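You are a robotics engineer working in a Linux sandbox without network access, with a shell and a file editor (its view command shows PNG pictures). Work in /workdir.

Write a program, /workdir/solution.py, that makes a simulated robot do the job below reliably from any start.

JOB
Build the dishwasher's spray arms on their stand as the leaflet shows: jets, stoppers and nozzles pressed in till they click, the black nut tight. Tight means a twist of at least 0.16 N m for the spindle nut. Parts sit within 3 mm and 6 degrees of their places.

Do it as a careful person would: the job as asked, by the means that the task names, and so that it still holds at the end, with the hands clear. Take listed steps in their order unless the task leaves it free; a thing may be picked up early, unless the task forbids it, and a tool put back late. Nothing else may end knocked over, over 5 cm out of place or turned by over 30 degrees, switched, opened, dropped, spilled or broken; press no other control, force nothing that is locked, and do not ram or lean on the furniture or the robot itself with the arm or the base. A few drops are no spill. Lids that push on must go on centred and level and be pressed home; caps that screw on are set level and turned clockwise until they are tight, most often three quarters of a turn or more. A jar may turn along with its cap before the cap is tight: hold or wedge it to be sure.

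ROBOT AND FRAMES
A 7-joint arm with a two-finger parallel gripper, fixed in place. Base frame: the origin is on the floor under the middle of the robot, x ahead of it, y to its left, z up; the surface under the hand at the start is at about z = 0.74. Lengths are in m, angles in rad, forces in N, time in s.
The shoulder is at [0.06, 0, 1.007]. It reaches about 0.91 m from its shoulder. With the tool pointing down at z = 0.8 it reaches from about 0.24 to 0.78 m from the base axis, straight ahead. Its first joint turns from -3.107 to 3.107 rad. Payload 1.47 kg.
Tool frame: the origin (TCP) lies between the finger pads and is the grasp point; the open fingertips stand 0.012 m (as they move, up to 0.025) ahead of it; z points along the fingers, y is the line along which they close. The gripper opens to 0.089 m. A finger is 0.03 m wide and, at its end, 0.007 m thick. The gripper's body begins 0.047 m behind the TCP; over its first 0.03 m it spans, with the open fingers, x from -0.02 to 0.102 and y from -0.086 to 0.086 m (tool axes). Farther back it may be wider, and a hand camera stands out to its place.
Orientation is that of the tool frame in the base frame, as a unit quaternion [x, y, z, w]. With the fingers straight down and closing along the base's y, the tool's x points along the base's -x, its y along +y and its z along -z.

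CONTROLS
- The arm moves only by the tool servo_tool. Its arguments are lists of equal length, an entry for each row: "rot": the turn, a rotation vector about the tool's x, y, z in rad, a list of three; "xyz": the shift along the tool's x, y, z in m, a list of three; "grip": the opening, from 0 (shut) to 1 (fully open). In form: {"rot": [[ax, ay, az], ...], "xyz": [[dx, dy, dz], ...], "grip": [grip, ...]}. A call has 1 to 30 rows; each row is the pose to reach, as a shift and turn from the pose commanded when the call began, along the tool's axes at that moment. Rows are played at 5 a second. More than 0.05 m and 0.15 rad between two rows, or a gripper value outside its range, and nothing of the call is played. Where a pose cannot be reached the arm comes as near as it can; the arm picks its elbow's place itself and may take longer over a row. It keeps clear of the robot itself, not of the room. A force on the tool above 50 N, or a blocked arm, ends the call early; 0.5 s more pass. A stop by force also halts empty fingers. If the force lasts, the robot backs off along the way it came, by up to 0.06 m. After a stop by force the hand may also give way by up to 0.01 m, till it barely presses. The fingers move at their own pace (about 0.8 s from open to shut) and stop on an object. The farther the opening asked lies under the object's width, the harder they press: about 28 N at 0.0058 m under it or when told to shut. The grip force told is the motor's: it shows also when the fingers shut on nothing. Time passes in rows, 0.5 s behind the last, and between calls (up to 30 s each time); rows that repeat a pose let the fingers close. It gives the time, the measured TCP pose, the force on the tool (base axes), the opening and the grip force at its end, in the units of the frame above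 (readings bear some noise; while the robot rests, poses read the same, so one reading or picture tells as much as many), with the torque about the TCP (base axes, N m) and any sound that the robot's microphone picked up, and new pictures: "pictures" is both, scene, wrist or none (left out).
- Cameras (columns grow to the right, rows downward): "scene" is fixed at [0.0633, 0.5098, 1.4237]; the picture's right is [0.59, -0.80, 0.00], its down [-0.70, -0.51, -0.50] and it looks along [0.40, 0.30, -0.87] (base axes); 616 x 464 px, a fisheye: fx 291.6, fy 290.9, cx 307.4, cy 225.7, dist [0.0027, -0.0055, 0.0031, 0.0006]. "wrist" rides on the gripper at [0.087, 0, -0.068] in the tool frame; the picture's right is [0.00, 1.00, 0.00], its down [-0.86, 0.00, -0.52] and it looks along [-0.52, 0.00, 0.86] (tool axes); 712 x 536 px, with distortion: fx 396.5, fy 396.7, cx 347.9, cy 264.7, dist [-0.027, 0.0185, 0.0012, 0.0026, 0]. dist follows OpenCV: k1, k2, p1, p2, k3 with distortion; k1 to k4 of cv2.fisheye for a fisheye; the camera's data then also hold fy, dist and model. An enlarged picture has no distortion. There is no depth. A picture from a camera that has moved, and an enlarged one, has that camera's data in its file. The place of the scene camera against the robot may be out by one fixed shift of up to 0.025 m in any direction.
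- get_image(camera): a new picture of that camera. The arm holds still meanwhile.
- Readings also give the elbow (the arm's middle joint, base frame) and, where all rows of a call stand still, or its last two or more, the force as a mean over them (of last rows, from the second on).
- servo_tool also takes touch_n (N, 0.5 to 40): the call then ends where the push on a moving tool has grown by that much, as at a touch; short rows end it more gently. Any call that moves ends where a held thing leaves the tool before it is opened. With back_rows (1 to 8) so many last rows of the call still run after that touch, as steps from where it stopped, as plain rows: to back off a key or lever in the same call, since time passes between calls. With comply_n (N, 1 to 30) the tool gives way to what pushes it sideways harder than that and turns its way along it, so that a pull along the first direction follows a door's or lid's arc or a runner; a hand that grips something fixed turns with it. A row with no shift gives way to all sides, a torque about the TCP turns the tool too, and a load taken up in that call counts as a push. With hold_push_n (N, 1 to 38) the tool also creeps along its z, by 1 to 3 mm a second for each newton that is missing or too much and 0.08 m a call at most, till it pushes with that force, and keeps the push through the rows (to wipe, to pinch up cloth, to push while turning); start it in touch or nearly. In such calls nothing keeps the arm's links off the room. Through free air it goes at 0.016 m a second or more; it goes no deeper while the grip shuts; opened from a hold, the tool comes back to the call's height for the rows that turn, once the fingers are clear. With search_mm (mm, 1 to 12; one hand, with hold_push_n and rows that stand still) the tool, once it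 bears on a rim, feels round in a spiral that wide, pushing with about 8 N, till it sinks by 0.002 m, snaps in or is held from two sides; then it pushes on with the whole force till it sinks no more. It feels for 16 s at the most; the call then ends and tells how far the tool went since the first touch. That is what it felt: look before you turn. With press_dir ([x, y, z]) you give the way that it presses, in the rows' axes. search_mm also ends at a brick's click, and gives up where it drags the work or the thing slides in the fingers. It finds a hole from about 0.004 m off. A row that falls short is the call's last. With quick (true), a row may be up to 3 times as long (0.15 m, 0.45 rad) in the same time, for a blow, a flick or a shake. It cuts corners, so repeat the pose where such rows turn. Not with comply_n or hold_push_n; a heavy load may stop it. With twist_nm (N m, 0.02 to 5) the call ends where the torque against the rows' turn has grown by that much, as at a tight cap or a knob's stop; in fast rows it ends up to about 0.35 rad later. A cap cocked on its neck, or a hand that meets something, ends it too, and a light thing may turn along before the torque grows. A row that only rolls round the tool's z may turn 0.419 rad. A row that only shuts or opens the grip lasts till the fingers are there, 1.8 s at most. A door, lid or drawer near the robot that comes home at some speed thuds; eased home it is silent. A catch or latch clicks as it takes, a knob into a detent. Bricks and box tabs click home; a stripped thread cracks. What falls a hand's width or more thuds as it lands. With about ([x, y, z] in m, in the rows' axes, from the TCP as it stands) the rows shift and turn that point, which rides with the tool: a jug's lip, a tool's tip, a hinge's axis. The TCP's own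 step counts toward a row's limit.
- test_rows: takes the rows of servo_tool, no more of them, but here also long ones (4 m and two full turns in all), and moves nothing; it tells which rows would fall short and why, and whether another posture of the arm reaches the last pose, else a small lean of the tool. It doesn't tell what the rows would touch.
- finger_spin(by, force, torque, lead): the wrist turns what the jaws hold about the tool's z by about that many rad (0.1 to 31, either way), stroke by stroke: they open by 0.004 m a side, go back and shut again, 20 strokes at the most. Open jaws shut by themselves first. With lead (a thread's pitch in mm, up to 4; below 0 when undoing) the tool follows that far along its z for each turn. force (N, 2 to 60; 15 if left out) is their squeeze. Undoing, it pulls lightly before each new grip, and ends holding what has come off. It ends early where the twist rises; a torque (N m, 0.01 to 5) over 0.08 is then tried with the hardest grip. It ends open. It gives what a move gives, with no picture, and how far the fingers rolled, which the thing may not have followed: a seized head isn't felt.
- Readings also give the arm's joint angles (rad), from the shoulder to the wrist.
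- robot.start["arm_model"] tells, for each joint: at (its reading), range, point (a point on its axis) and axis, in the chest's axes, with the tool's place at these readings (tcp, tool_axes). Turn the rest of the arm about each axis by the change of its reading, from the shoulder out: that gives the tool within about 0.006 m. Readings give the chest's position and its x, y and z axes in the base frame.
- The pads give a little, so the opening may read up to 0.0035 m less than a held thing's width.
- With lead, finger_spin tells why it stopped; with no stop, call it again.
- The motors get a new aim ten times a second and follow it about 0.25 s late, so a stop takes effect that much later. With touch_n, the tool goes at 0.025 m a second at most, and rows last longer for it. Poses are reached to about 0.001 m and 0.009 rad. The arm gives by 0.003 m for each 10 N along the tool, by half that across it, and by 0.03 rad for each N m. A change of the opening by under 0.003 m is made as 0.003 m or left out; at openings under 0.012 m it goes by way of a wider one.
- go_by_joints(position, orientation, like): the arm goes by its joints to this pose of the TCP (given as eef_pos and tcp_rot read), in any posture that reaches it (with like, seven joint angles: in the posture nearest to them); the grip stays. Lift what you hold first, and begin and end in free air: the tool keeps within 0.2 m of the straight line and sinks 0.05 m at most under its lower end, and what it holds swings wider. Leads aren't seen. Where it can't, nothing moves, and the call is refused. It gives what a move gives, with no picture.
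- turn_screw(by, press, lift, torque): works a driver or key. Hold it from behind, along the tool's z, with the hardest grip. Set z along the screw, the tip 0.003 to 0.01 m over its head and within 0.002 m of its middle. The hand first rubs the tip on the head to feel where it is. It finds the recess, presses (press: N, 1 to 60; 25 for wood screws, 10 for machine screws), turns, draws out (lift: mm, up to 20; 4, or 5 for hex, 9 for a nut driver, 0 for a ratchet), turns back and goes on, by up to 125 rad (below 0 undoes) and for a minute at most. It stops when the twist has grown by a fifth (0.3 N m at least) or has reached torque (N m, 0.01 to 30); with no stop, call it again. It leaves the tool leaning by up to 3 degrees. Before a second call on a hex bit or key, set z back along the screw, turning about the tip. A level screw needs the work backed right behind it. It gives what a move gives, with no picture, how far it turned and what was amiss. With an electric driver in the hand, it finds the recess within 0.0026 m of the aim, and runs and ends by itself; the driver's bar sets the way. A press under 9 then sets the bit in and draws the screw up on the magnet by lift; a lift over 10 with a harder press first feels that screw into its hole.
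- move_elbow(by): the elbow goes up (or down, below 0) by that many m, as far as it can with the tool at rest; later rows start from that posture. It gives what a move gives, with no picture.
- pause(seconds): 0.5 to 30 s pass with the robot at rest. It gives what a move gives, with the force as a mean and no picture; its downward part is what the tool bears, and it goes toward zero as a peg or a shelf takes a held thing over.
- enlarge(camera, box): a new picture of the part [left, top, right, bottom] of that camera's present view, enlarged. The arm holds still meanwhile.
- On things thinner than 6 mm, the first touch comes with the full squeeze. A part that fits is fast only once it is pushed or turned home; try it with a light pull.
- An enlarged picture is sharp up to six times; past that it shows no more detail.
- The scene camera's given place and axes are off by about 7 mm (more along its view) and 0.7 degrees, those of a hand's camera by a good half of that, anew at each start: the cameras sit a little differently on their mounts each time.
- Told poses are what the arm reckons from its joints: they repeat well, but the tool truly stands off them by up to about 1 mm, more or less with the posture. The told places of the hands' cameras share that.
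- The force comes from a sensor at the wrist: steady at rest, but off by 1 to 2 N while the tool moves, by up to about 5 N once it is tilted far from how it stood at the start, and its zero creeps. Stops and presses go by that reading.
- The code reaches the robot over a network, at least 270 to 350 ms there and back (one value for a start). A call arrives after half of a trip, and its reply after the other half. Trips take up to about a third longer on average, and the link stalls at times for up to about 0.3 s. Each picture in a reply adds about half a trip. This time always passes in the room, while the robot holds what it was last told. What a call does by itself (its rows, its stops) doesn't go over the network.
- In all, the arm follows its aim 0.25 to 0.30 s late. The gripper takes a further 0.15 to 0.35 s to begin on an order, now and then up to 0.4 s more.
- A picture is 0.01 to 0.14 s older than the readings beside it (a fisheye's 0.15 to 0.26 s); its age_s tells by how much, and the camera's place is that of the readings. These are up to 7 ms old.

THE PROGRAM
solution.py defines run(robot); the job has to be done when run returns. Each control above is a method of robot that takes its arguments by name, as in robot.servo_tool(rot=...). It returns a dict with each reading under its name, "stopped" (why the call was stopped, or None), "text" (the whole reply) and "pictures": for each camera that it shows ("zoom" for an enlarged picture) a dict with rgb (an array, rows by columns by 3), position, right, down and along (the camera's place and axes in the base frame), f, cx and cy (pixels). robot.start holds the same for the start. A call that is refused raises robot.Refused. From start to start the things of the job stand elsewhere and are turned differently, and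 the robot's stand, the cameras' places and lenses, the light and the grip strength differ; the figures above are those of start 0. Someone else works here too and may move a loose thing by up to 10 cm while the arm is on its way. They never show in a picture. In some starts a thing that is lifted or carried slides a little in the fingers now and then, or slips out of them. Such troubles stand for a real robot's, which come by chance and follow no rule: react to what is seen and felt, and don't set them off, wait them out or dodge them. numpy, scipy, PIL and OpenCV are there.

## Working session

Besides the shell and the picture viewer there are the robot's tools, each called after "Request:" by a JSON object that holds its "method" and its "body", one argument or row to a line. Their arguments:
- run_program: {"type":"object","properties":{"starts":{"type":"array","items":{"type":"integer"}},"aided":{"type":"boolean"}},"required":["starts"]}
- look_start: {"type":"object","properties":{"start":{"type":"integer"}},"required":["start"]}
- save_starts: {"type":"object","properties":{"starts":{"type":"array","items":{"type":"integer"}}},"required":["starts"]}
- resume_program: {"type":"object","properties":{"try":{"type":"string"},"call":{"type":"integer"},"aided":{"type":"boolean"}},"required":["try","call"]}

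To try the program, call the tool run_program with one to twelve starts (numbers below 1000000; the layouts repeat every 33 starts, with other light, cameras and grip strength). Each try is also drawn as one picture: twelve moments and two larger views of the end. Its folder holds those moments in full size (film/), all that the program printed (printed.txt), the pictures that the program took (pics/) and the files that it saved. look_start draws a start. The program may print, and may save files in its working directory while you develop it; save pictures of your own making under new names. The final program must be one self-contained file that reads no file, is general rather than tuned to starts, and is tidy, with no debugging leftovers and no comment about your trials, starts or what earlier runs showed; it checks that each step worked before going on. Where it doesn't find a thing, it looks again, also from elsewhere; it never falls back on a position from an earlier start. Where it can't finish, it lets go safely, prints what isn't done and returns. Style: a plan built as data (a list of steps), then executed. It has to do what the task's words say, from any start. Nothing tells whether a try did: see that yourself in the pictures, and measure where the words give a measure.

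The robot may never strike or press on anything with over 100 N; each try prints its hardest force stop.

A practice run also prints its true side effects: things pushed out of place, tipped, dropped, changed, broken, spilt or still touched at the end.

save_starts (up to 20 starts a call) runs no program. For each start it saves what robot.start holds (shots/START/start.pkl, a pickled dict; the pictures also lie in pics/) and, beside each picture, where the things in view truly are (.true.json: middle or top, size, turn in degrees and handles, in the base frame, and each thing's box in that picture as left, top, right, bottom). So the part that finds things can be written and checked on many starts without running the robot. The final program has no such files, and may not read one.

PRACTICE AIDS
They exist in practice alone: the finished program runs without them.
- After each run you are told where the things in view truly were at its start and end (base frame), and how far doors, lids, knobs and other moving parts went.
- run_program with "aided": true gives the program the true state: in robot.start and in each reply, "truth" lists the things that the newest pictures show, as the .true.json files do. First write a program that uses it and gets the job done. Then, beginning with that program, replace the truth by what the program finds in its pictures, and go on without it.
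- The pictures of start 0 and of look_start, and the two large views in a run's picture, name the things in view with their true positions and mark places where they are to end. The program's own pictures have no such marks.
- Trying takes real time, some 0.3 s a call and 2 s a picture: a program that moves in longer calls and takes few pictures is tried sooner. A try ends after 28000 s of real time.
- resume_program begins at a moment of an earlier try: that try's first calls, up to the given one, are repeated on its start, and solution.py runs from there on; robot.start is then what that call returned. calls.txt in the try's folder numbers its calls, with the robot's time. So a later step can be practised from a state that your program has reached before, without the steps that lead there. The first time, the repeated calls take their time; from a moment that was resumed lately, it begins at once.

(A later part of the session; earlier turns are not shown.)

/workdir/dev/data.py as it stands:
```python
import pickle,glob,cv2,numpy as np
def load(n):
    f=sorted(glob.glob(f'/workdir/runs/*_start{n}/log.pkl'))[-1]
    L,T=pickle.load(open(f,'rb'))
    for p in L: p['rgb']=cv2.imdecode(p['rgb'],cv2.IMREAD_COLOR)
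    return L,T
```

```bash
cd /workdir; cat src/c_find.py src/d_bench.py
```

```text
# ---------------------------------------------------------------------------------------------
# Finding things on the table
# ---------------------------------------------------------------------------------------------


class Chart:
    """Several views laid together on the table: +1 where a thing is, -1 on the bare table."""

    def __init__(self, views, centre, half, hidden=(), cell=0.003):
        self.patch = Patch(at_height(centre, 0.01), half, cell)
        self.signs = self.patch.blank().astype(np.float32)
        self.bare = self.signs > 0
        nearest = np.full(self.signs.shape, np.inf)
        for view in views:
            overlay = Overlay(view, self.patch.centre, half, cell)
            solid, shown = not_table(overlay.tints), overlay.shown(hidden)
            slant = np.linalg.norm(self.patch.points - view.place, axis=2) / view.place[2]
            better = shown & (slant < nearest)
            self.signs[better], nearest[better] = 2 * solid[better] - 1, slant[better]
            self.bare |= shown & (solid < 0.3)
        self.table = self.patch.blank()
        side = int(0.025 / cell)
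        wide = cv2.erode(self.bare.astype(np.uint8), np.ones((side, side), np.uint8), borderValue=0)
        if wide.any():
            cv2.fillConvexPoly(self.table, cv2.convexHull(cv2.findNonZero(wide)), 1)
            self.table = cv2.dilate(self.table, np.ones((side, side), np.uint8))
        self.signs *= self.table

    @staticmethod
    def stencil(kind):
        """Points on a slab and round it, with weights that score 1 for a perfect match."""
        band, (x, y) = 0.012, (kind.length / 2, kind.width / 2)
        points = grid(span(-x - band, x + band, 0.002), span(-y - band, y + band, 0.001))
        inside = (np.abs(points) < [x, y]).all(1) | (np.hypot(*points.T) < kind.hub)
        around = ~inside & ((points[:, 1] < y) | (kind is not LEAFLET))
        return points, 0.5 * inside / inside.sum() - 0.5 * around / around.sum()

    def score(self, kind, x, y, angle):
        points, weights = self.stencil(kind)
        return weights @ self.patch.read(self.signs, points @ turn(angle * UP)[:2, :2].T + [x, y])

    def locate(self, kind):
        """The best place for a slab on the chart, and its score."""
        points, weights = self.stencil(kind)
        cell, best = self.patch.cell, (-1.0,)
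        half = int(np.hypot(*points.T).max() / cell) + 1
        padded = cv2.copyMakeBorder(self.signs, half, half, half, half, cv2.BORDER_CONSTANT)
        for angle in np.arange(0, 2 * np.pi if kind is LEAFLET else np.pi, 0.07):
            cells = np.round(points @ turn(angle * UP)[:2, :2].T / cell).astype(int) + half
            template = np.zeros((2 * half + 1, 2 * half + 1), np.float32)
            np.add.at(template, (cells[:, 1], cells[:, 0]), weights)
            _, score, _, (i, j) = cv2.minMaxLoc(cv2.matchTemplate(padded, template, cv2.TM_CCORR))
            if score > best[0]:
                best = (score, *self.patch.points[j, i, :2], angle)
        return self.refine(Thing(kind, at_height(best[1:3], kind.height / 2), level(best[3])))

    def refine(self, thing):
        x, score = climb(lambda x: self.score(thing.kind, *x),
                         [*thing.centre[:2], bearing(thing.axis)], [0.003, 0.003, 0.03])
        return Thing(thing.kind, at_height(x, thing.centre[2]), level(x[2])), score

    def erase(self, shape):
        self.patch.fill(self.signs, shape, 0)

    def shows_gone(self, slab):
        """Whether much bare table shows where the slab should be."""
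        points, weights = self.stencil(slab.kind)
        inside = points[weights > 0] @ np.array([slab.axis, slab.across]) + slab.centre
        return np.mean(self.patch.read(self.signs, inside) < -0.5) > 0.2


def climb(score, start, steps):
    """The local maximum of a score."""
    start, steps = np.array(start), np.array(steps)
    simplex = np.vstack([np.zeros(len(start)), np.eye(len(start))])
    best = minimize(lambda x: -score(start + x * steps), simplex[0], method="Nelder-Mead",
                    options={"initial_simplex": simplex, "xatol": 0.03, "fatol": 1.0})
    return start + best.x * steps, -best.fun


def disc(radius):
    size = 2 * int(round(radius)) + 1
    return cv2.getStructuringElement(cv2.MORPH_ELLIPSE, (size, size))


def corners(slab, margin=0.0, extra_height=0.0):
    x, y, z = np.array([slab.kind.length, slab.kind.width, slab.kind.height]) / 2
    local = grid([-x - margin, x + margin], [-y - margin, y + margin], [-z, z + extra_height])
    return slab.centre + local @ np.array([slab.axis, slab.across, UP])


def covers(slab, point, margin=0.0):
    offset = point - slab.centre
    return (abs(offset @ slab.axis) < slab.kind.length / 2 + margin
            and abs(offset @ slab.across) < slab.kind.width / 2 + margin)


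def shells(kind, centre, axis):
    """The convex pieces of a turned part, each as points on its rims."""
    spokes, foot = circle(axis, 16), centre - axis * kind.length / 2
    if kind.stem:
        pieces = [[(0.0, 0.65 * kind.stem), (0.002, kind.stem), (kind.stem_length, kind.stem)],
                  [(kind.stem_length, 0.96 * kind.radius), (kind.length - 0.004, 0.96 * kind.radius),
                   (kind.length, kind.face)]]
    else:
        chamfer = kind.radius - kind.face
        pieces = [[(0.0, kind.radius), (kind.length - chamfer, kind.radius), (kind.length, kind.face)]]
    return [np.concatenate([foot + h * axis + r * spokes for h, r in piece]) for piece in pieces]


def resting(kind, place, axis, support):
    height = kind.length / 2 if abs(axis[2]) > 0.7 else 0.96 * kind.radius
    return Thing(kind, at_height(place, support + height), axis)


def fit_part(view, kind, near, support, hidden):
    """The pose of a small part about `near`, from its outline.  Returns it with a score up to 1."""
    cell = max(0.0003, 0.8 * view.pixel_size(near))
    patch = Overlay(view, at_height(near, support + 0.008), kind.length + kind.radius + 0.014, cell)
    signs = (2 * likeness(patch.tints, kind.colour) - 1) * patch.shown(hidden)
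    band = disc((0.0012 if kind.colour in HUES else 0.006) / cell)

    def weights(part):
        body, top = patch.blank(), part.centre + part.axis * kind.length / 2
        for shell in shells(kind, part.centre, part.axis):
            patch.fill(body, view.cast(shell, patch.centre[2]), 1)
        around = cv2.dilate(body, band) - body
        if kind is NUT:         # its sides mirror the table
            body = patch.fill(patch.blank(), view.cast(top + 0.0155 * circle(UP), patch.centre[2]), 1)
        elif kind.bore and not part.lying:
            patch.fill(body, view.cast(top + kind.bore * circle(UP), patch.centre[2]), 0)
        return (body - np.float32(0.7) * around) / np.float32(body.sum() + 0.7 * around.sum() + 1)

    axes = [UP]
    if kind.stem or kind is SPACER:
        axes += [level(a) for a in np.arange(0, 2 * np.pi, np.pi / 12)] + [-UP] * bool(kind.stem)
    trials, reach = [], int(0.008 / cell)
    for axis in axes:
        template = weights(resting(kind, near, axis, support))[reach:-reach, reach:-reach]
        _, score, _, at = cv2.minMaxLoc(cv2.matchTemplate(signs, template, cv2.TM_CCORR))
        trials.append((score, near[:2] + (np.array(at) - reach) * cell, axis))
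    trials.sort(key=lambda trial: -trial[0])
    best = (None, -1.0)
    for _, place, axis in trials[:3]:
        def part(x):
            return resting(kind, x, turn(x[2] * UP) @ axis, support)

        x, score = climb(lambda x: np.sum(weights(part(x)) * signs), [*place, 0.0], [0.001, 0.001, 0.12])
        if score > best[1]:
            best = (part(x), score)
    best[0].seen_from = np.linalg.norm(view.place - near)
    return best


def spot_parts(overlay, kind, hidden, table, identify):
    """The small parts of a kind in a wide view; `identify` turns a rough place into a part or None."""
    radius = kind.radius / overlay.cell

    def share(image, kernel):
        return cv2.filter2D(image, -1, np.float32(kernel) / kernel.sum())

    mask = likeness(overlay.tints, kind.colour) * overlay.shown(hidden)
    allowed = table & cv2.erode(np.uint8(overlay.shown()), disc(1.5 * radius))
    if kind.colour not in HUES:
        allowed &= share(mask, disc(2 * radius)) < 0.38
    for _ in range(12):
        _, most, _, (i, j) = cv2.minMaxLoc(share(mask, disc(0.9 * radius)) * allowed)
        if most < 0.45:
            return
        cv2.circle(allowed, (i, j), int(radius), 0, -1)
        part = identify(overlay.points[j, i])
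        if part is not None:
            for shell in shells(kind, part.centre, part.axis):
                overlay.fill(mask, overlay.view.cast(shell, overlay.centre[2]), 0)
            yield part


def measure_stand(view, stand):
    """The stand's direction from the long edges of its plate."""
    local = grid(span(-0.185, 0.185, 0.005), [-PLATE.width / 2, PLATE.width / 2], [PLATE.height / 2])

    def outline(x):
        axis = turn(x[1] * UP) @ stand.axis
        points = stand.centre + x[0] * stand.across + local @ np.array([axis, np.cross(UP, axis), UP])
        return points, np.tile(axis, (len(points), 1))

    x, _ = fit_outline([view], outline, [0.004, 0.03], (6, 3), 0.3)
    return Thing(PLATE, stand.centre + x[0] * stand.across, turn(x[1] * UP) @ stand.axis)


def find_rim(view, near, radius, reach, cell=0.0002):
    """A level circle at the height of `near` and within reach of it, or None."""
    steps = span(-reach, reach, 1.5 * cell)
    score, centre, _ = best_rim(view, near + grid(steps, steps, [0.0]), [UP], radius, cell)
    if score < 0.35:
        return None
    return fit_rim([view], centre, UP, radius, 0.002 * np.eye(3)[:2])[0]


def measure_rinse_arm(view, arm, reach):
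    """The direction of the rinse arm on the spindle, within reach of the one known, or None."""
    along = np.r_[span(-0.135, -0.03, 0.004), span(0.03, 0.135, 0.004)]
    local = grid(along, [-RINSE_ARM.width / 2, RINSE_ARM.width / 2], [RINSE_ARM.height / 2])

    def outline(angle, shift=0.0):
        axes = turn(angle * UP)
        return arm.centre + (local + [0, shift, 0]) @ axes.T, np.tile(axes[:, 0], (len(local), 1))

    edges, best = Edges(view, arm.centre, 0.0007), (0.4, None, None)
    shifts = span(-0.002, 0.002, 0.001)
    for angle in bearing(arm.axis) + span(-reach, reach, 0.008):
        scores = edges.scores(np.array([outline(angle, s)[0] for s in shifts]), outline(angle)[1])
        if scores.max() > best[0]:
            best = (scores.max(), angle, shifts[np.argmax(scores)])
    if best[1] is None:
        return None
    x, _ = fit_outline([view], lambda x: outline(best[1] + x[0], best[2] + x[1]), [0.01, 0.002], (3,))
    return level(best[1] + x[0])


def measure_held(view, centre, axis, radius):
    """A rim of the held part, looked for about its expected centre and axis, all in the tool's frame.

    Between the pads a part can only slide and turn in their plane.
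    """
    tcp, axes = view.tool
    x, y, z = axes.T
    centre, axis = tcp + axes @ centre, axes @ axis
    best = (-1.0,)
    for reach, tilt, bar in ((0.0025, 0.09, 0.6), (0.009, 0.45, 0.4)):
        steps = span(-reach, reach, 0.0004)
        centres = centre + grid(steps, [-0.0003, 0.0003], steps) @ axes.T
        best = best_rim(view, centres, [turn(a * y) @ axis for a in span(-tilt, tilt, 0.09)], radius)
        if best[0] > bar:
            break
    else:
        return None
    sides = [0.1 * y, 0.03 * np.cross(y, best[2])]
    middle, normal, share = fit_rim([view], best[1], best[2], radius, [0.002 * x, 0.001 * y, 0.002 * z], sides)
    return (axes.T @ (middle - tcp), axes.T @ normal) if share > 0.4 else None


# ---------------------------------------------------------------------------------------------
# What is known of the bench
# ---------------------------------------------------------------------------------------------

LEAFLET_SLOPE = 2.2
STACK = ((RING, BOSS_TOP), (WASH_ARM, WASH_SEAT), (SPACER, SPACER_SEAT), (RINSE_ARM, RINSE_SEAT),
         (RING, RING_SEAT), (NUT, NUT_SEAT))


def block(centre, top, radius=0.0, axis=(1.0, 0.0), half_length=0.0, half_width=0.0):
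    """An upright obstacle: a rectangle grown by `radius`, from the table up to `top`."""
    return (centre[0], centre[1], axis[0], axis[1], half_length, half_width, radius, top)


def blocks_of(thing):
    kind = thing.kind
    if isinstance(kind, Slab):
        top = thing.centre[2] + kind.height / 2
        return [block(thing.centre, top, 0.0, thing.axis, kind.length / 2, kind.width / 2),
                block(thing.centre, top, kind.hub)]
    if not thing.lying:
        return [block(thing.centre, thing.centre[2] + kind.length / 2, kind.radius)]
    head = thing.centre + thing.axis * kind.stem_length / 2
    return [block(head, head[2] + kind.radius, 0.0, thing.axis,
                  (kind.length - kind.stem_length) / 2, kind.radius),
            block(thing.centre, head[2] + kind.stem, 0.0, thing.axis, kind.length / 2, kind.stem)]


def block_shape(row, margin=0.002):
    """The corners of a block."""
    x, y, c, s, half_length, half_width, radius, top = row
    rim = grid([-half_length, half_length], [-half_width, half_width], [0.0, top])
    rim = rim @ np.array([[c, s, 0], [-s, c, 0], UP]) + [x, y, 0]
    return (rim[:, None] + (radius + margin) * circle(UP, 8)).reshape(-1, 3)


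class Obstacles:
    """Blocks on the table, and the table itself."""

    def __init__(self, blocks):
        self.rows = np.array(blocks, float).reshape(-1, 8)
        self.extent = np.hypot(self.rows[:, 4], self.rows[:, 5]) + self.rows[:, 6]

    def distances(self, points, chosen=slice(None)):
        x, y, c, s, half_length, half_width, radius, _ = self.rows[chosen].T
        dx, dy = points[:, :1] - x, points[:, 1:2] - y
        return np.hypot(np.maximum(np.abs(dx * c + dy * s) - half_length, 0),
                        np.maximum(np.abs(dy * c - dx * s) - half_width, 0)) - radius

    def depth(self, points, margin):
        """How far the points would have to rise to be clear of all that is within the margin."""
        lowest, middle = points[:, 2].min(), points.mean(0)
        reach = np.hypot(*(points - middle)[:, :2].T).max() + margin
        near = np.hypot(*(self.rows[:, :2] - middle[:2]).T) < reach + self.extent
        near &= self.rows[:, 7] > lowest - margin - 0.03
        if not near.any():
            return -lowest
        tops = np.where(self.distances(points, near) < margin, self.rows[near, 7], 0.0)
        return np.max(tops.max(1) - points[:, 2])

    def clears(self, points, margin):
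        return self.depth(points, margin) < -margin


class Bench:
    """The stand with what is built on it, and the things that lie about."""

    def __init__(self, shoulder):
        self.shoulder = shoulder
        self.chart = self.stand = self.leaflet = self.rinse_axis = None
        self.slabs, self.parts, self.clutter = {}, [], []
        self.stacked = 0            # how many entries of STACK are on the spindle
        self.filled = set()         # (arm, distance along it) of the holes that have their pegs

    def arm_on_stand(self, kind):
        if kind is WASH_ARM:
            return Thing(kind, at_height(self.stand.centre, WASH_SEAT + kind.height / 2), self.stand.axis)
        axis = self.stand.across if self.rinse_axis is None else self.rinse_axis
        return Thing(kind, at_height(self.stand.centre, RINSE_SEAT + kind.height / 2), axis)

    def hole(self, kind, distance):
        arm = self.arm_on_stand(kind)
        return arm.centre + distance * arm.axis + kind.height / 2 * UP

    def spindle_blocks(self):
        return [block(self.stand.centre, BOSS_TOP, 0.025), block(self.stand.centre, SPINDLE_TOP, 0.006)]

    def stand_blocks(self):
        stand = self.stand
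        return blocks_of(stand) + self.spindle_blocks() + [
            block(stand.centre + side * 0.15 * stand.axis, 0.052, 0.0, stand.axis, 0.009, 0.026)
            for side in (-1, 1)]

    def built_blocks(self, stacked=None):
        """What is built, or what will be once `stacked` parts are on the spindle, with their pegs."""
        blocks = []
        for kind, seat in STACK[:self.stacked if stacked is None else stacked]:
            if isinstance(kind, Round):
                blocks.append(block(self.stand.centre, seat + kind.length, kind.radius))
                continue
            blocks += blocks_of(self.arm_on_stand(kind))
            peg = JET if kind is WASH_ARM else NOZZLE
            for distance in (side * d for d in kind.holes for side in (-1, 1)):
                if stacked is not None or (kind, distance) in self.filled:
                    hole = self.hole(kind, distance)
                    blocks.append(block(hole, hole[2] + peg.length - peg.stem_length, peg.radius))
        return blocks

    def leaflet_blocks(self):
        if self.leaflet is None:
            return []
        back = self.leaflet.across
        foot = self.leaflet.centre - back * LEAFLET.width / 2
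        return [block(foot + back * (depth + 0.22) / 2, min(LEAFLET.height, (depth + 0.012) * LEAFLET_SLOPE),
                      0.0, self.leaflet.axis, LEAFLET.length / 2 + 0.005, (0.22 - depth) / 2)
                for depth in span(0.0, 0.12, 0.012)]

    def obstacles(self, without=(), stacked=None):
        blocks = self.leaflet_blocks() + self.clutter
        if self.stand is not None:
            blocks += self.stand_blocks() + self.built_blocks(stacked)
        for thing in [*self.slabs.values(), *self.parts]:
            if thing not in without:
                blocks += blocks_of(thing)
        return Obstacles(blocks)

    def support(self, place):
        """The height of what a small part would lie on there."""
        return max([0.0] + [s.kind.height for s in [self.stand, *self.slabs.values()] if covers(s, place)])

    def on_table(self, place, margin=0.0):
        ring = place + margin * circle(UP, 8)
        return bool(np.all(self.chart.patch.read(self.chart.table.astype(np.float32), ring) > 0.5))

    def shapes(self, blocks):
        return [block_shape(row) for row in blocks]

    def leaflet_shape(self):
        if self.leaflet is None:
            return []
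        side, depth = grid(span(-0.22, 0.22, 0.04), span(0.0, 0.2, 0.02)).T
        height = np.minimum(depth * LEAFLET_SLOPE, LEAFLET.height)
        foot = at_height(self.leaflet.centre - self.leaflet.across * LEAFLET.width / 2, 0.0)
        local = np.r_[np.c_[side, depth, height], np.c_[side, depth, 0 * height]]
        return [foot + local @ np.array([self.leaflet.axis, self.leaflet.across, UP])]

    def lookalikes(self, kind):
        """Shapes of the things that have the colour of this kind of part."""
        blocks = self.built_blocks()
        if kind.stem or kind is SPACER:
            own = {RING.radius, NUT.radius, WASH_ARM.hub, RINSE_ARM.hub, 0.0}
            shapes = [block_shape(row, 0.006) for row in blocks if row[6] not in own]
            floors = [BOSS_TOP + 0.02 if row[7] < RINSE_SEAT + 0.01 else RINSE_SEAT
                      for row in blocks if row[6] not in own]
            return self.leaflet_shape() + [np.maximum(s, [-9, -9, z]) for s, z in zip(shapes, floors)]
        blocks += self.stand_blocks() if kind is NUT else self.spindle_blocks()
        for slab in self.slabs.values():
            if kind is RING or slab.kind.hub:
                blocks += blocks_of(slab)
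        return self.leaflet_shape() + self.shapes(blocks)

    def read_survey(self, views):
        """Finds all that is on the table anew."""
        built = self.shapes(self.built_blocks()) if self.stacked else []
        self.chart = chart = Chart(views, self.stand.centre, 0.8, built)
        chart.erase(corners(self.stand, 0.002))
        self.slabs, self.parts, self.leaflet, self.clutter = {}, [], None, []
        for kind in (JET_BOARD, WASH_ARM, RINSE_ARM, NOZZLE_BOARD, LEAFLET):
            if kind not in dict(STACK[:self.stacked]):
                slab, score = chart.locate(kind)
                if score > (0.45 if kind is LEAFLET else 0.6):
                    self.slabs[kind] = slab
                    chart.erase(corners(slab, 0.002))
        self.leaflet = self.slabs.pop(LEAFLET, None)
        for view in views:
            self.note_parts(view, 0.45)
        self.clutter = self.unknown_blocks()

    def unknown_blocks(self):
        """Whatever else stands on the table counts as tall."""
        chart = self.chart
        rest = ((chart.signs > 0) & ~chart.bare).astype(np.uint8)
        for row in self.obstacles().rows:
            chart.patch.fill(rest, block_shape(row, 0.015), 0)
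        rest = cv2.morphologyEx(rest, cv2.MORPH_OPEN, disc(6))
        blocks = []
        for outline in cv2.findContours(rest, cv2.RETR_EXTERNAL, cv2.CHAIN_APPROX_SIMPLE)[0]:
            (i, j), size, angle = cv2.minAreaRect(outline)
            centre = chart.patch.centre[:2] + (np.array([i, j]) - chart.patch.half) * chart.patch.cell
            blocks.append(block(centre, 0.2, 0.01, level(np.radians(angle)),
                                *np.multiply(size, chart.patch.cell / 2)))
        return blocks

    def note_parts(self, view, half):
        """Brings the list of small parts up to date with a wide view."""
        overlay = Overlay(view, at_height(view.place, 0.01), half, 0.0015)
        table = self.chart.patch.read(self.chart.table, overlay.points.reshape(-1, 3))
        table = table.reshape(overlay.points.shape[:2])
        seen = []
        for kind in SMALL_KINDS:
            hidden = self.lookalikes(kind)

            def identify(near):
                for known in self.parts:
                    if (known.kind is kind and known not in seen and apart(known.centre, near) < 0.011
                            and known.seen_from < 0.9 * np.linalg.norm(view.place - near)):
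                        return known
                part, score = fit_part(view, kind, near, self.support(near), hidden)
                alone = not any(apart(part.centre, p.centre) < 0.011 for p in seen)
                return part if score > 0.62 and alone and self.on_table(part.centre) else None

            for part in spot_parts(overlay, kind, hidden, table, identify):
                seen.append(part)
        self.parts = seen + [p for p in self.parts if apart(p.centre, view.place) > 0.06
                             and not any(apart(p.centre, s.centre) < 0.014 for s in seen)]

    def slab_moved(self, view):
        chart = Chart([view], view.place, 0.3)
        return any(chart.shows_gone(slab) for slab in self.slabs.values())
```

```bash
cd /workdir; cat src/e_arm.py src/f_grips.py; cat dev/S.py dev/p1.py dev/mk.py
```

```text
# ---------------------------------------------------------------------------------------------
# The arm: its shape, its postures and its ways
# ---------------------------------------------------------------------------------------------

FULL_OPENING = 0.089
PAD_HALF_WIDTH, PAD_CORNER = 0.015, 0.005


def fingertip(opening):
    """How far the fingertips stand ahead of the TCP."""
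    return np.interp(opening, [0, 0.014, 0.026, 0.036, 0.05, 0.089],
                     [0.0248, 0.0256, 0.0256, 0.0251, 0.0235, 0.0129])


def box_points(x, y, z, step):
    points = grid(span(*x, step), span(*y, step), span(*z, step))
    low, high = points.min(0), points.max(0)
    return points[((points == low) | (points == high))[:, [0, 2]].any(1)]


def mirrored(points):
    return np.r_[points, points * [1, -1, 1]]


@lru_cache(maxsize=None)
def finger_points(opening):
    """Points on the fingers, in the tool's frame."""
    tip, y, half = fingertip(opening), opening / 2, PAD_HALF_WIDTH + 0.001
    arc = span(0, np.pi / 2, 0.4)
    edge = np.r_[grid(span(0, half - PAD_CORNER, 0.003), [tip]),
                 np.c_[half - PAD_CORNER * (1 - np.sin(arc)), tip - PAD_CORNER * (1 - np.cos(arc))],
                 grid([half], span(tip - 0.045, tip - PAD_CORNER, 0.005))]
    edge = np.r_[edge, edge * [-1, 1]]
    plates = [np.insert(edge, 1, y + depth, axis=1) for depth in (0.0, 0.0037, 0.0073)]
    rib = box_points((-0.009, 0.009), (y + 0.011, y + 0.0145), (tip - 0.045, tip - 0.012), 0.006)
    joint = box_points((-0.018, 0.018), (y, y + 0.018), (tip - 0.06, tip - 0.042), 0.009)
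    return mirrored(np.concatenate(plates + [rib, joint]))


@lru_cache(maxsize=None)
def body_points(opening):
    """Points on the rest of the hand and on its camera, in the tool's frame."""
    tip, y = fingertip(opening), opening / 2
    links = np.r_[box_points((-0.012, 0.012), (y, y + 0.03), (tip - 0.075, tip - 0.056), 0.012),
                  box_points((-0.008, 0.008), (0.05, 0.058 + 0.32 * opening), (-0.1, tip - 0.068), 0.012)]
    return np.r_[mirrored(links),
                 box_points((-0.027, 0.027), (-0.053, 0.053), (-0.15, -0.046), 0.012),
                 box_points((-0.057, -0.033), (-0.03, 0.03), (-0.135, -0.087), 0.012),
                 box_points((0.075, 0.112), (-0.016, 0.016), (-0.1, -0.058), 0.016),
                 box_points((-0.05, 0.05), (-0.04, 0.04), (-0.25, -0.15), 0.025)]


def hand_points(opening):
    opening = round(opening, 3)
    return np.r_[finger_points(opening)[::5], body_points(opening)]


class Arm:
    """The arm's kinematics, from the model that the robot tells."""

    def __init__(self, start):
        model, chest = start["arm_model"], np.array(start["chest axes"]).T
        origin = np.array(start["chest position"]) - TABLE_HEIGHT * UP
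        self.zero, self.limits = np.array(model["at"]), np.array(model["range"])
        self.points = np.array(model["point"]) @ chest.T + origin
        self.axes = np.array([unit(chest @ axis) for axis in model["axis"]])
        self.cross = np.array([np.cross(np.eye(3), axis) for axis in self.axes])
        self.cross2 = self.cross @ self.cross
        self.tcp = chest @ model["tcp"] + origin
        self.tool = Rotation.from_matrix(chest @ np.array(model["tool_axes"]).T).as_matrix()
        self.shoulder = self.points[0]
        scene = start["pictures"].get("scene")
        self.scene_camera = np.array(scene["position"] if scene else 9 * UP) - TABLE_HEIGHT * UP

    def pose(self, q):
        """The TCP, the tool's axes, and each joint's place and axis."""
        change = (q - self.zero)[:, None, None]
        turns = np.eye(3) + np.sin(change) * self.cross + (1 - np.cos(change)) * self.cross2
        axes, shift = np.eye(3), np.zeros(3)
        joints, spins = np.empty((7, 3)), np.empty((7, 3))
        for i in range(7):
            joints[i], spins[i] = axes @ self.points[i] + shift, axes @ self.axes[i]
            axes = axes @ turns[i]
            shift = joints[i] - axes @ self.points[i]
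        return axes @ self.tcp + shift, axes @ self.tool, joints, spins

    def solve(self, place, axes, seed, margin=0.1):
        """Joint angles for a pose, reached from the seed with the elbow kept up, or None."""
        q = np.array(seed, float)
        for count in range(50):
            tcp, tool, joints, spins = self.pose(q)
            error = np.append(place - tcp, 0.3 * cv2.Rodrigues(axes @ tool.T)[0])
            (a, b, c), (x, y, z) = spins.T, (tcp - joints).T
            jacobian = np.array([b * z - c * y, c * x - a * z, a * y - b * x, 0.3 * a, 0.3 * b, 0.3 * c])
            inverse = jacobian.T @ np.linalg.inv(jacobian @ jacobian.T + 1e-4 * np.eye(6))
            pull = -q[2] * np.eye(7)[2] * (count < 35)
            step = pull + inverse @ (error - jacobian @ pull)
            size = np.abs(step).max()
            q = np.clip(q + step * min(1.0, 0.4 / max(size, 1e-9)),
                        self.limits[:, 0] + margin, self.limits[:, 1] - margin)
            if size < 2e-3:
                break
        return q if np.linalg.norm(error) < 1e-3 else None

    def postures(self, place, axes):
        """The postures in which the arm reaches a pose with some reach to spare."""
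        wrist = place - 0.247 * axes[:, 2] - self.shoulder
        if np.linalg.norm(wrist) > 0.72:
            return
        azimuth = bearing(wrist)
        roll = wrap(azimuth - bearing(np.cross(UP, axes[:, 1])))
        if axes[2, 2] < -0.55:
            seeds = [(azimuth, 0, 0, 1.7, 0, 1.2, roll), (azimuth, 0, 0, 2.5, 0, 0.2, roll),
                     (azimuth, -0.4, 0, 2.7, 0, -0.3, roll)]
        else:
            side = np.sign(roll)
            seeds = [(azimuth, 0.4, 0, 2.3, side * 1.7, 1.2, side * 2.6),
                     (azimuth, 0.4, 0, 2.3, -side * 1.7, 1.2, -side * 2.6),
                     (azimuth, 0.6, 0, 2.0, side * 1.0, -1.3, 0), (azimuth, 0.6, 0, 2.0, -side * 1.0, -1.3, 0)]
        found = []
        for seed in seeds:
            q = self.solve(place, axes, seed)
            if q is None or any(np.abs(q - other).max() < 0.3 for other in found):
                continue
            found.append(q)
            if self.follows(q, place + 0.012 * level(azimuth), axes) is not None:
                yield q

    def follows(self, q, place, axes):
        """The posture at a pose nearby, if the arm gets there without much ado."""
        near = self.solve(place, axes, q, 0.05)
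        return near if near is not None and np.abs(near - q).max() < 0.5 else None

    def links_clear(self, q, obstacles):
        tcp, tool, joints, _ = self.pose(q)
        flange = tcp - 0.247 * tool[:, 2]
        line = np.r_[np.linspace(joints[3], joints[5], 8), np.linspace(joints[5], flange, 3)]
        hand = np.linspace(flange, tcp, 4)
        return (obstacles.clears(line, 0.07) and self.off_own_body(hand, joints)
                and np.linalg.norm(np.r_[line, hand] - self.scene_camera, axis=1).min() > 0.14)

    def off_own_body(self, points, joints):
        body = np.r_[np.linspace(self.shoulder - 0.3 * UP, self.shoulder, 5),
                     np.linspace(self.shoulder, joints[3], 5)]
        return np.linalg.norm(points[:, None] - body, axis=2).min() > 0.14

    def clear(self, q, points, obstacles, margin):
        tcp, tool = self.pose(q)[:2]
        return obstacles.clears(tcp + points @ tool.T, margin) and self.links_clear(q, obstacles)

    def ways(self, start, goal, points, obstacles):
        """Lists of postures that lead to the goal, clear of the obstacles."""
        margin = next((m for m in (0.03, 0.02, 0.012, 0.006) if
                       all(self.clear(q, points, obstacles, m + 0.002) for q in (start, goal))), 0.003)

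        def free(a, b):
            count = 2 + int(np.abs(b - a).max() / 0.03)
            shares = np.random.default_rng(0).permutation(np.linspace(0, 1, count)[1:-1])
            return all(self.clear(a + share * (b - a), points, obstacles, margin) for share in shares)

        def raised(q, lift):
            tcp, tool = self.pose(q)[:2]
            return self.solve(tcp + lift * UP, tool, q, 0.03)

        def routes():
            yield []
            for lift in (0.05, 0.1, 0.18):
                ends = [raised(start, lift), raised(goal, lift)]
                middle = raised((start + goal) / 2, lift)
                yield from ([middle], ends[:1], ends[1:], ends, [ends[0], middle, ends[1]])
            chance = np.random.default_rng(1)
            for _ in range(150):
                middle = (start + goal) / 2 + chance.normal(0, [0.3, 0.3, 0.1, 0.4, 0.5, 0.5, 0.5])
                middle = np.clip(middle, self.limits[:, 0] + 0.1, self.limits[:, 1] - 0.1)
                yield [middle] if chance.random() < 0.5 else [raised(start, 0.08), middle, raised(goal, 0.08)]

        for route in routes():
            way = [start, *route, goal]
            if all(q is not None for q in route) and all(free(a, b) for a, b in zip(way, way[1:])):
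                yield [q for a, b in zip(way, way[1:]) for q in self.legs(a, b)]

    def legs(self, a, b):
        """A move by the joints, cut into legs on which the tool keeps near a straight line."""
        track = np.array([self.pose(a + share * (b - a))[0] for share in np.linspace(0, 1, 7)])
        bulge = np.linalg.norm(track - np.linspace(track[0], track[-1], 7), axis=1).max()
        sag = min(track[0, 2], track[-1, 2]) - track[:, 2].min()
        if bulge < 0.1 and sag < 0.025 and np.abs(b - a).max() < 1.7:
            return [b]
        return self.legs(a, (a + b) / 2) + self.legs((a + b) / 2, b)


# ---------------------------------------------------------------------------------------------
# Choosing grips and poses
# ---------------------------------------------------------------------------------------------

HOVER = 0.06
SHOULDER_GAP = 0.003            # how much of a peg's head stays below the pads
ARM_GRIP_OFFSET = {WASH_ARM: 0.04, RINSE_ARM: 0.035}
TIP_OVER = 0.57                 # a part is tipped over by going from this lean to the opposite one


@dataclass
class Reach:
    """A pose of the tool, and the posture from which it is approached."""
    place: np.ndarray
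    heading: float
    lean: float
    posture: np.ndarray

    @property
    def axes(self):
        return tool_axes(self.heading, self.lean)


@dataclass
class Grip(Reach):
    opening: float = 0.0
    width: float = 0.0
    ready: bool = False         # whether the part can be fitted straight from this grip


def bite(point, opening):
    """How deep a point in the tool's frame lies within the pads' outline."""
    x = abs(point[0]) - (PAD_HALF_WIDTH - PAD_CORNER)
    z = point[2] - (fingertip(opening) - PAD_CORNER)
    return PAD_CORNER - np.hypot(max(x, 0), max(z, 0)) - min(max(x, z), 0)


def is_toppled(part):
    """Pegs are gripped lying and the other parts standing."""
    return isinstance(part.kind, Round) and part.lying != bool(part.kind.stem)


def surface(thing):
    """Points on a thing, for keeping it clear while it is carried."""
    kind = thing.kind
    if isinstance(kind, Round):
        return np.concatenate(shells(kind, thing.centre, thing.axis))[::2]
    local = grid(span(-kind.length / 2, kind.length / 2, 0.015), [-kind.width / 2, kind.width / 2],
                 [-kind.height / 2])
    return thing.centre + local @ np.array([thing.axis, thing.across, UP])


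class Planner:
    """Finds poses that the arm can reach without touching anything."""

    def __init__(self, arm, bench):
        self.arm, self.bench = arm, bench

    def outward(self, place):
        return bearing(place - self.arm.shoulder)

    def headings(self, place, step=0.35):
        """All headings, those that leave the wrist least twisted first."""
        twists = sorted(np.arange(-8 * 0.35, 8.1 * 0.35, step), key=abs)
        return [self.outward(place) + twist for twist in twists]

    def reaches(self, place, heading, lean, opening, obstacles, approach=HOVER * UP):
        """The ways to bring the hand to a pose from `place + approach`."""
        axes = tool_axes(heading, lean)
        if obstacles.clears(place + body_points(round(opening, 3)) @ axes.T, 0.004):
            for q in self.arm.postures(place, axes):
                before = self.arm.follows(q, place + approach, axes)
                if before is not None and self.arm.links_clear(q, obstacles):
                    yield Reach(place, heading, lean, before)

    def viewpoints(self, target, height):
        """Poses from which the camera looks down on a place, from as nearly above as can be."""
        obstacles, heading = self.bench.obstacles(), self.outward(target)
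        distance = apart(target, self.arm.shoulder)
        for back, up, twist in product((0.0, 0.05, 0.1, 0.16, 0.24), (0.0, 0.05), (0.0, 0.5, -0.5)):
            camera = at_height(target, height + up) + (max(distance - back, 0.34) - distance) * level(heading)
            lean = CAMERA_DOWN + 0.7 * np.arctan2(back, height)
            axes = tool_axes(heading + twist, lean)
            place = camera - axes @ CAMERA_PLACE
            if obstacles.clears(place + hand_points(FULL_OPENING) @ axes.T, 0.025):
                yield from self.reaches(place, heading + twist, lean, FULL_OPENING, obstacles, 0 * UP)

    def grip_options(self, part):
        """(ready, heading, lean, width, place on the part, where along the pad it is to be)."""
        kind, direction = part.kind, bearing(part.axis)
        if isinstance(kind, Slab):
            for extra, side in product((0.0, 0.008, 0.016), (0, np.pi)):
                yield True, direction + side, 0.0, kind.width, part.centre, -ARM_GRIP_OFFSET[kind] - extra
            return
        hold = part.centre + 0.002 * (part.axis if part.lying else UP if kind.bore else -UP)
        if part.lying:
            ways = [(direction + side, 2 * kind.radius, hold) for side in (0, np.pi)]
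            if kind.stem:
                edge = part.centre + (kind.stem_length + SHOULDER_GAP - kind.length / 2) * part.axis
                yield True, direction, -kind.grip_lean, 2 * kind.radius, edge, -PAD_HALF_WIDTH
                ways += [(direction + side, kind.length, part.centre) for side in (np.pi / 2, -np.pi / 2)]
        else:
            ways = [(heading, 2 * kind.radius, hold) for heading in self.headings(part.centre)]
        if is_toppled(part):
            for lean, shift, (heading, width, point) in product((-TIP_OVER, TIP_OVER), (0.0, 0.003, -0.003), ways):
                yield False, heading, lean, width, point, shift
        elif not kind.stem:
            for heading, width, point in ways:
                yield True, heading, 0.0, width, point, 0.0
        poses = [(0.0, 0.0), (0.0, 0.009), (0.0, -0.009)]
        poses += [(lean, -0.01 * np.sign(lean)) for lean in (0.3, -0.3, 0.55, -0.55, 0.8, 0.95)]
        for skew, (lean, shift), (heading, width, point) in product((0, 0.3, -0.3), poses, ways):
            if part.lying or not skew:
                yield False, heading + skew, lean, width + 0.015 * abs(skew), point, shift

    def grips(self, part, stacked=None):
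        """The grips on a part, the best first."""
        obstacles = self.bench.obstacles([part], stacked)
        for ready, heading, lean, width, point, shift in self.grip_options(part):
            axes = tool_axes(heading, lean)
            for play, margin in ((0.005, 0.002), (0.0025, 0.001), (0.002, 0.0003)):
                opening = round(width + 2 * play, 3)
                place = point - axes @ [shift, 0.0, fingertip(opening) - PAD_CORNER]
                lift = obstacles.depth(place + finger_points(opening) @ axes.T, margin)
                place = place + (lift + (0.003 if part.kind is NUT else 0.001)) * UP
                local = axes.T @ (point - place)
                if ready:
                    firm = fingertip(opening) - local[2] > (0.0027 if part.lying or part.kind is RING else 0.006)
                else:
                    firm = bite(local, opening) > 0.0018
                reach = next(self.reaches(place, heading, lean, opening, obstacles), None) if firm else None
                if reach is not None:
                    yield Grip(**vars(reach), opening=opening, width=width, ready=ready)
                if firm:
                    break

    def has_grip(self, part, stacked=None, ready=False):
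        grip = next(self.grips(part, stacked), None)
        return grip is not None and (grip.ready or not ready)

    def free_spots(self, near, without=()):
        """Places on the table that are easy to reach and stay clear of the work, the nearest first."""
        bench = self.bench
        spots = at_height(self.arm.shoulder, 0.0) + grid(span(-0.66, 0.66, 0.02), span(-0.66, 0.66, 0.02), [0.0])
        radius = np.hypot(*(spots - self.arm.shoulder)[:, :2].T)
        spots = spots[(radius > 0.32) & (radius < 0.66) & (bench.chart.patch.read(bench.chart.table, spots) > 0)]
        room = bench.obstacles(without, len(STACK)).distances(spots).min(1)
        cost = np.hypot(*(spots - near)[:, :2].T) - 8 * np.minimum(room, 0.06)
        return (spots[i] for i in np.argsort(cost) if room[i] > 0.028 and bench.on_table(spots[i], 0.05))

    def landings(self, part, grip):
        """Poses in which to put a held part down so that it can be gripped for fitting."""
        kind, obstacles = part.kind, self.bench.obstacles()
        tipped = is_toppled(part) and abs(abs(grip.lean) - TIP_OVER) < 1e-6
        lean = -grip.lean if tipped else grip.lean
        held = (surface(part) - grip.place) @ grip.axes
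        centre, axis = grip.axes.T @ (part.centre - grip.place), grip.axes.T @ part.axis
        for spot in islice(self.free_spots(part.centre), 60):
            for heading in self.headings(spot, 0.7):
                axes = tool_axes(heading, lean)
                fingers = finger_points(grip.opening) @ axes.T
                place = at_height(spot - axes @ centre, -min((held @ axes.T)[:, 2].min(), fingers[:, 2].min() - 0.0008))
                pointing = axes @ axis
                pointing = level(bearing(pointing)) if abs(pointing[2]) < 0.7 else UP
                outcomes = [resting(kind, spot, side * pointing, 0.0) for side in ((1, -1) if tipped else (1,))]
                if not obstacles.clears(place + fingers + 0.004 * UP, 0.003):
                    continue
                reach = next(self.reaches(place, heading, lean, grip.opening, obstacles), None)
                if reach is not None and all(self.has_grip(p, len(STACK), not is_toppled(p)) for p in outcomes):
                    yield reach, outcomes[0]

    def peg_poses(self, arm_kind, distance, tip, lean, peg):
        """Poses that hold a peg upright and home in a hole; `tip` is its tip in the tool's frame."""
        bench, found = self.bench, []
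        hole, obstacles = bench.hole(arm_kind, distance), bench.obstacles()
        opening = round(2 * peg.radius + 0.006, 3)
        square = bearing(bench.arm_on_stand(arm_kind).across)
        for side, skew in product((0, np.pi), span(-0.7, 0.7, 0.1)):
            heading = square + side + skew
            axes = tool_axes(heading, lean)
            place = hole - peg.stem_length * UP - axes @ tip
            give = (0.012 if arm_kind is RINSE_ARM else 0.002) * UP
            if (obstacles.depth(place + finger_points(opening) @ axes.T, 0.002) > 0.003
                    or not obstacles.clears(place - give + body_points(opening) @ axes.T, 0.003)):
                continue
            for reach in self.reaches(place, heading, lean, opening, obstacles, peg_approach(heading)):
                spare = np.min(np.abs(self.arm.limits - reach.posture[:, None]))
                found.append((abs(skew) - 2 * min(spare, 0.45) - min(abs(reach.posture[5]), 0.6), reach))
        return [reach for _, reach in sorted(found, key=lambda entry: entry[0])]


def peg_approach(heading):
    """From here the hole shows beyond the fingertips."""
    return 0.04 * UP - 0.085 * level(heading)
import mk,pickle,time,sys
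open('/tmp/sol_src.py','w').write(mk.source())
sys.path.insert(0,'/tmp')
import sol_src
from sol_src import *
from data import load
np.set_printoptions(precision=4,suppress=True,linewidth=170)
def views(n):
    L,T=load(n); o=Optics(); W=[View(p,o) for p in L if 'dist' in p]; Z=[View(p,o) for p in L if 'dist' not in p]
    o.mount=find_mount(W); o.table_tint=table_tint(W)
    for t in T: t['c']=np.array(t['centre'])-[0,0,.74]
    return W,Z,T,o
KIND={k.name:k for k in SMALL_KINDS+(PLATE,JET_BOARD,WASH_ARM,RINSE_ARM,NOZZLE_BOARD,LEAFLET)}
def bench(n,D={}):
    if not D: D.update(pickle.load(open('/workdir/dev/bench.pkl','rb')))
    d=D[n]; arm=Arm(pickle.load(open(f'/workdir/shots/{n%33}/start.pkl','rb'))); b=Bench(arm.shoulder); b.chart=d['chart']; b.stand=Thing(PLATE,*d['stand'])
    b.leaflet=d['leaflet'] and Thing(LEAFLET,*d['leaflet']); b.slabs={KIND[k]:Thing(KIND[k],c,a) for k,c,a in d['slabs']}; b.parts=[Thing(KIND[k],c,a) for k,c,a in d['parts']]
    return b,arm,Planner(arm,b)
from S import *
import collections
C=collections.Counter()
for n in map(int,sys.argv[1:] or range(33,66)):
    b,arm,pl=bench(n); t0=time.time(); s=''
    for t in list(b.slabs.values()):
        if t.kind.hub and not pl.has_grip(t): s+=f' NOARM {t.kind.name}'
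    for p in list(b.parts):
        g=next(pl.grips(p),None); later=pl.has_grip(p,2 if p.kind in(JET,STOPPER) else 6)
        C[('none' if g is None else 'ready' if g.ready else 'move'),later]+=1
        if g is None: s+=f' NONE {p.kind.name} {p.centre.round(3)} r={apart(p.centre,arm.shoulder):.2f} later={later}'
        elif not g.ready or not later:
            b.parts.remove(p); l=next(pl.landings(p,g),None); b.parts.append(p)
            if l is None: s+=f' NOLAND {p.kind.name} {g.lean}'
    print(n,'%.1f'%(time.time()-t0),s,flush=True)
print(C)
import glob,sys
def source(upto='z'): return ''.join(open(f).read() for f in sorted(glob.glob('/workdir/src/[a-z]_*.py')) if f.split('/')[-1][0]<=upto)
if __name__=='__main__':
    s=source()
    for f in sys.argv[1:]: s+='\n\n'+open(f).read()
    open('/workdir/solution.py','w').write(s); compile(s,'solution.py','exec'); print(len(s.splitlines()),'lines')
```

View /workdir/start0/pics/000_scene.png

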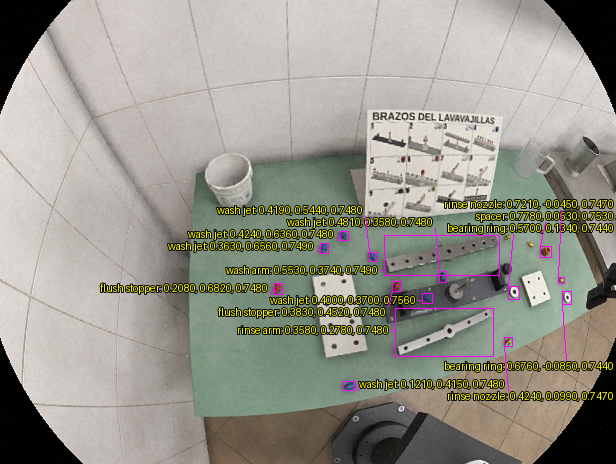

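```bash
cd /workdir; ls dev runs; cat dev/lib0.py | head -150; tail -c 2500 runs/023_start0/printed.txt
```

```text
dev:
S.py
ba0.py
bench.pkl
c1.py
c2.py
c3.py
c4.py
c5.py
c6.py
c7.py
c8.py
cal0.npy
cam0.py
circ0.py
d1.py
data.py
e1.py
e10.py
e11.py
e12.py
e13.py
e2.py
e3.py
e4.py
e4h.py
e5.py
e6.py
e7.py
e8.py
e9.py
fcal.pkl
fcal.py
fcal2.py
fcal3.py
kin.py
lib0.py
mk.py
mont.py
p1.py
s1.py
slabs.pkl
t1.py
t2.py
t3.py
t4.py
t5.py
v1.py
v2.py
v3.py

runs:
003_start0
004_start0
005_start0
006_start0
007_start1
008_start1
009_start0
010_start0
011_start0
012_start0
013_start0
014_start0
015_start0
016_start0
017_start0
018_start0
019_start0
020_start0
021_start0
022_start0
023_start0
024_start0
025_start33
025_start34
025_start35
026_start36
026_start37
026_start38
026_start39
026_start40
026_start41
026_start42
026_start43
026_start44
026_start45
027_start46
027_start47
027_start48
027_start49
027_start50
027_start51
027_start52
027_start53
027_start54
027_start55
028_start56
028_start57
028_start58
028_start59
028_start60
028_start61
028_start62
028_start63
028_start64
028_start65
import numpy as np, cv2, pickle, time
from scipy.spatial.transform import Rotation as Rot
np.set_printoptions(precision=4,suppress=True,linewidth=160)
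UP=np.array([0,0,1.])
def unit(v):
    v=np.asarray(v,float); return v/np.linalg.norm(v)
def rv(v): return Rot.from_rotvec(v).as_matrix()
def tool(yaw,lean=0.0):
    """yaw: heading of tool +x (camera side); lean>0: fingers swing toward heading (camera side up)."""
    return rv([0,0,yaw])@rv([0,-lean,0])@np.diag([1.,-1,-1])
class H:
    def __init__(s,robot):
        s.r=robot; s.take(robot.start); s.cp,s.cR=s.p.copy(),s.R.copy(); s.grip=min(1,s.o/0.089); s.n=0; s.log=[]
    def take(s,r):
        if 'eef_pos' in r:
            s.p=np.array(r['eef_pos']); s.R=Rot.from_quat(r['tcp_rot']).as_matrix(); s.o=r['opening']; s.q=np.array(r['joint angles']); s.f=np.array(r['wrist_force'])
        s.last=r; return r
    def goj(s,p,R,like=None):
        kw={} if like is None else {'like':[float(x) for x in like]}
        r=s.take(s.r.go_by_joints(position=[float(x) for x in p],orientation=Rot.from_matrix(R).as_quat().tolist(),**kw))
        s.cp,s.cR=np.array(p,float),R.copy(); return r
    def move(s,p=None,R=None,grip=None,step=0.04,astep=0.14,hold=0,**kw):
        p=s.cp if p is None else np.array(p,float); R=s.cR if R is None else R
        if grip is not None: s.grip=float(np.clip(grip/0.089,0,1))
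        while True:
            d=s.cR.T@(p-s.cp); w=Rot.from_matrix(s.cR.T@R).as_rotvec()
            n=max(1,int(np.ceil(max(np.linalg.norm(d)/step,np.linalg.norm(w)/astep))))
            m=min(n,30-hold); fr=[(i+1)/n for i in range(m)]+[m/n]*hold
            r=s.take(s.r.servo_tool(rot=[(w*f).tolist() for f in fr],xyz=[(d*f).tolist() for f in fr],grip=[s.grip]*len(fr),**kw))
            s.cp=s.cp+s.cR@d*m/n; s.cR=s.cR@rv(w*m/n)
            if r['stopped'] or kw.get('hold_push_n'): s.cp,s.cR=s.p.copy(),s.R.copy(); return r
            if m==n: return r
    def pic(s,tag=''):
        r=s.r.get_image(camera='wrist'); P=r['pictures']['wrist']; P['tp']=s.p.copy(); P['tR']=s.R.copy(); P['tag']=tag; P['o']=s.o; P['truth']=r.get('truth'); s.log.append(P); return P
    def zoom(s,box,tag='',cam='wrist'):
        r=s.r.enlarge(camera=cam,box=[int(b) for b in box]); P=r['pictures']['zoom']; P['tp']=s.p.copy(); P['tR']=s.R.copy(); P['tag']=tag;P['o']=s.o; P['truth']=r.get('truth'); s.log.append(P); return P
    def cam(s):
        return s.p+s.R@np.array([.087,0,-.068]), s.R@np.array([[0,1,0],[-.8565,0,-.5162],[-.5162,0,.8565]]).T
    def zoom_at(s,X,half,tag=''):
        c,Rc=s.cam(); v=Rc.T@(np.array(X)-c); u=396.5*v[:2]/v[2]+[347.9,264.7]; h=396.5*half/v[2]
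        u=np.clip(u,h,np.array([712,536])-h)
        return s.zoom([u[0]-h,u[1]-h,u[0]+h,u[1]+h],tag)
    def view(s,X,R,dist):
        """TCP position that puts X on the camera's axis"""
        return np.array(X)-R@(np.array([.087,0,-.068])+dist*np.array([-.5162,0,.8565]))
    def dump(s): pickle.dump(s.log,open('log.pkl','wb'))
    def show(s,tag=''):
        print(tag,'p',s.p,'err',(s.p-s.cp)*1e3,'rerr',Rot.from_matrix(s.R@s.cR.T).as_rotvec(),'o',s.o,'f',s.f,'q',s.q,s.last['stopped'])
 p [0.4384 0.0934 0.8974] err [0.1962 0.1387 0.25  ] rerr [ 0.0001  0.0006 -0.0006] o 0.05 f [ 0.2 -0.2 -0.2] q [ 0.253 -0.141 -0.026  2.4    0.033  0.927  0.592] None
down p [0.4384 0.0929 0.7677] o 0.0351 ff 0.0 f [-0.1 -0.3  0. ] tq [0.04, -0.02, -0.03] | []
grip p [0.4386 0.0929 0.7678] o 0.014 ff 28.2 f [ 0.  -0.5  0.1] tq [0.05, 0.0, -0.03] | ['opening: 0.014']
[-0.1107  0.1855 -0.001   2.4382  1.2178  1.7063 -2.658 ]
 p [0.3721 0.2061 0.8814] err [0.551  0.5296 0.5808] rerr [-0.0011 -0.0003  0.0022] o 0.014 f [-0.4 -0.7 -0.8] q [-0.101  0.384  0.003  2.395  1.211  1.646 -2.801] None
off [0, 0] hole [0.3667 0.2251 0.839 ] 0.7140281 top [0.3667 0.2263 0.877 ] 0.9459813
on p -0.1 0.2 -23.6 f 0.0 -1.0 1.5 None None
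     [('rinse arm', [0.453, 0.311, 0.832], -135.0, 4), ('rinse nozzle', [0.366, 0.225, 0.842], -75.0, 1)]
off [0.7, 0] hole [0.3663 0.2253 0.839 ] 0.72295594 top [0.3666 0.2249 0.877 ] 0.9504204
on p 1.0 0.1 -23.1 f 0.1 -0.6 1.5 None None
     [('rinse arm', [0.453, 0.311, 0.832], -135.0, 4), ('rinse nozzle', [0.367, 0.224, 0.842], -74.0, 0)]
off [-0.7, 0] hole [0.3668 0.2247 0.839 ] 0.73870337 top [0.3662 0.2252 0.877 ] 0.9522756
on p -0.7 0.1 -22.9 f 0.1 -2.1 2.7 None None
     [('rinse arm', [0.453, 0.311, 0.832], -136.0, 4), ('rinse nozzle', [0.366, 0.225, 0.842], -74.0, 1)]
off [0, 0.7] hole [0.3648 0.2273 0.839 ] 0.7418512 top [0.3667 0.2249 0.877 ] 0.9459855
on p -0.3 0.1 -23.2 f 0.1 -4.1 2.4 None None
     [('rinse arm', [0.453, 0.311, 0.832], -136.0, 4), ('rinse nozzle', [0.364, 0.227, 0.842], -74.0, 1)]
off [0, -0.7] hole [0.3687 0.2235 0.839 ] 0.6911398 top [0.3646 0.228  0.877 ] 0.94295967
on p 0.4 0.0 -23.2 f -0.1 1.3 1.6 None None
     [('rinse arm', [0.452, 0.311, 0.832], -133.0, 4), ('rinse nozzle', [0.369, 0.222, 0.842], -76.0, 1)]
off [0, -1.5] hole [0.3754 0.2173 0.839 ] 0.5351356 top [0.3687 0.222  0.877 ] 0.93934596
on p 0.6 -1.6 -22.8 f 0.1 -2.9 2.9 None None
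     [('rinse arm', [0.453, 0.311, 0.832], -131.0, 4), ('rinse nozzle', [0.375, 0.216, 0.842], -76.0, 2)]
```

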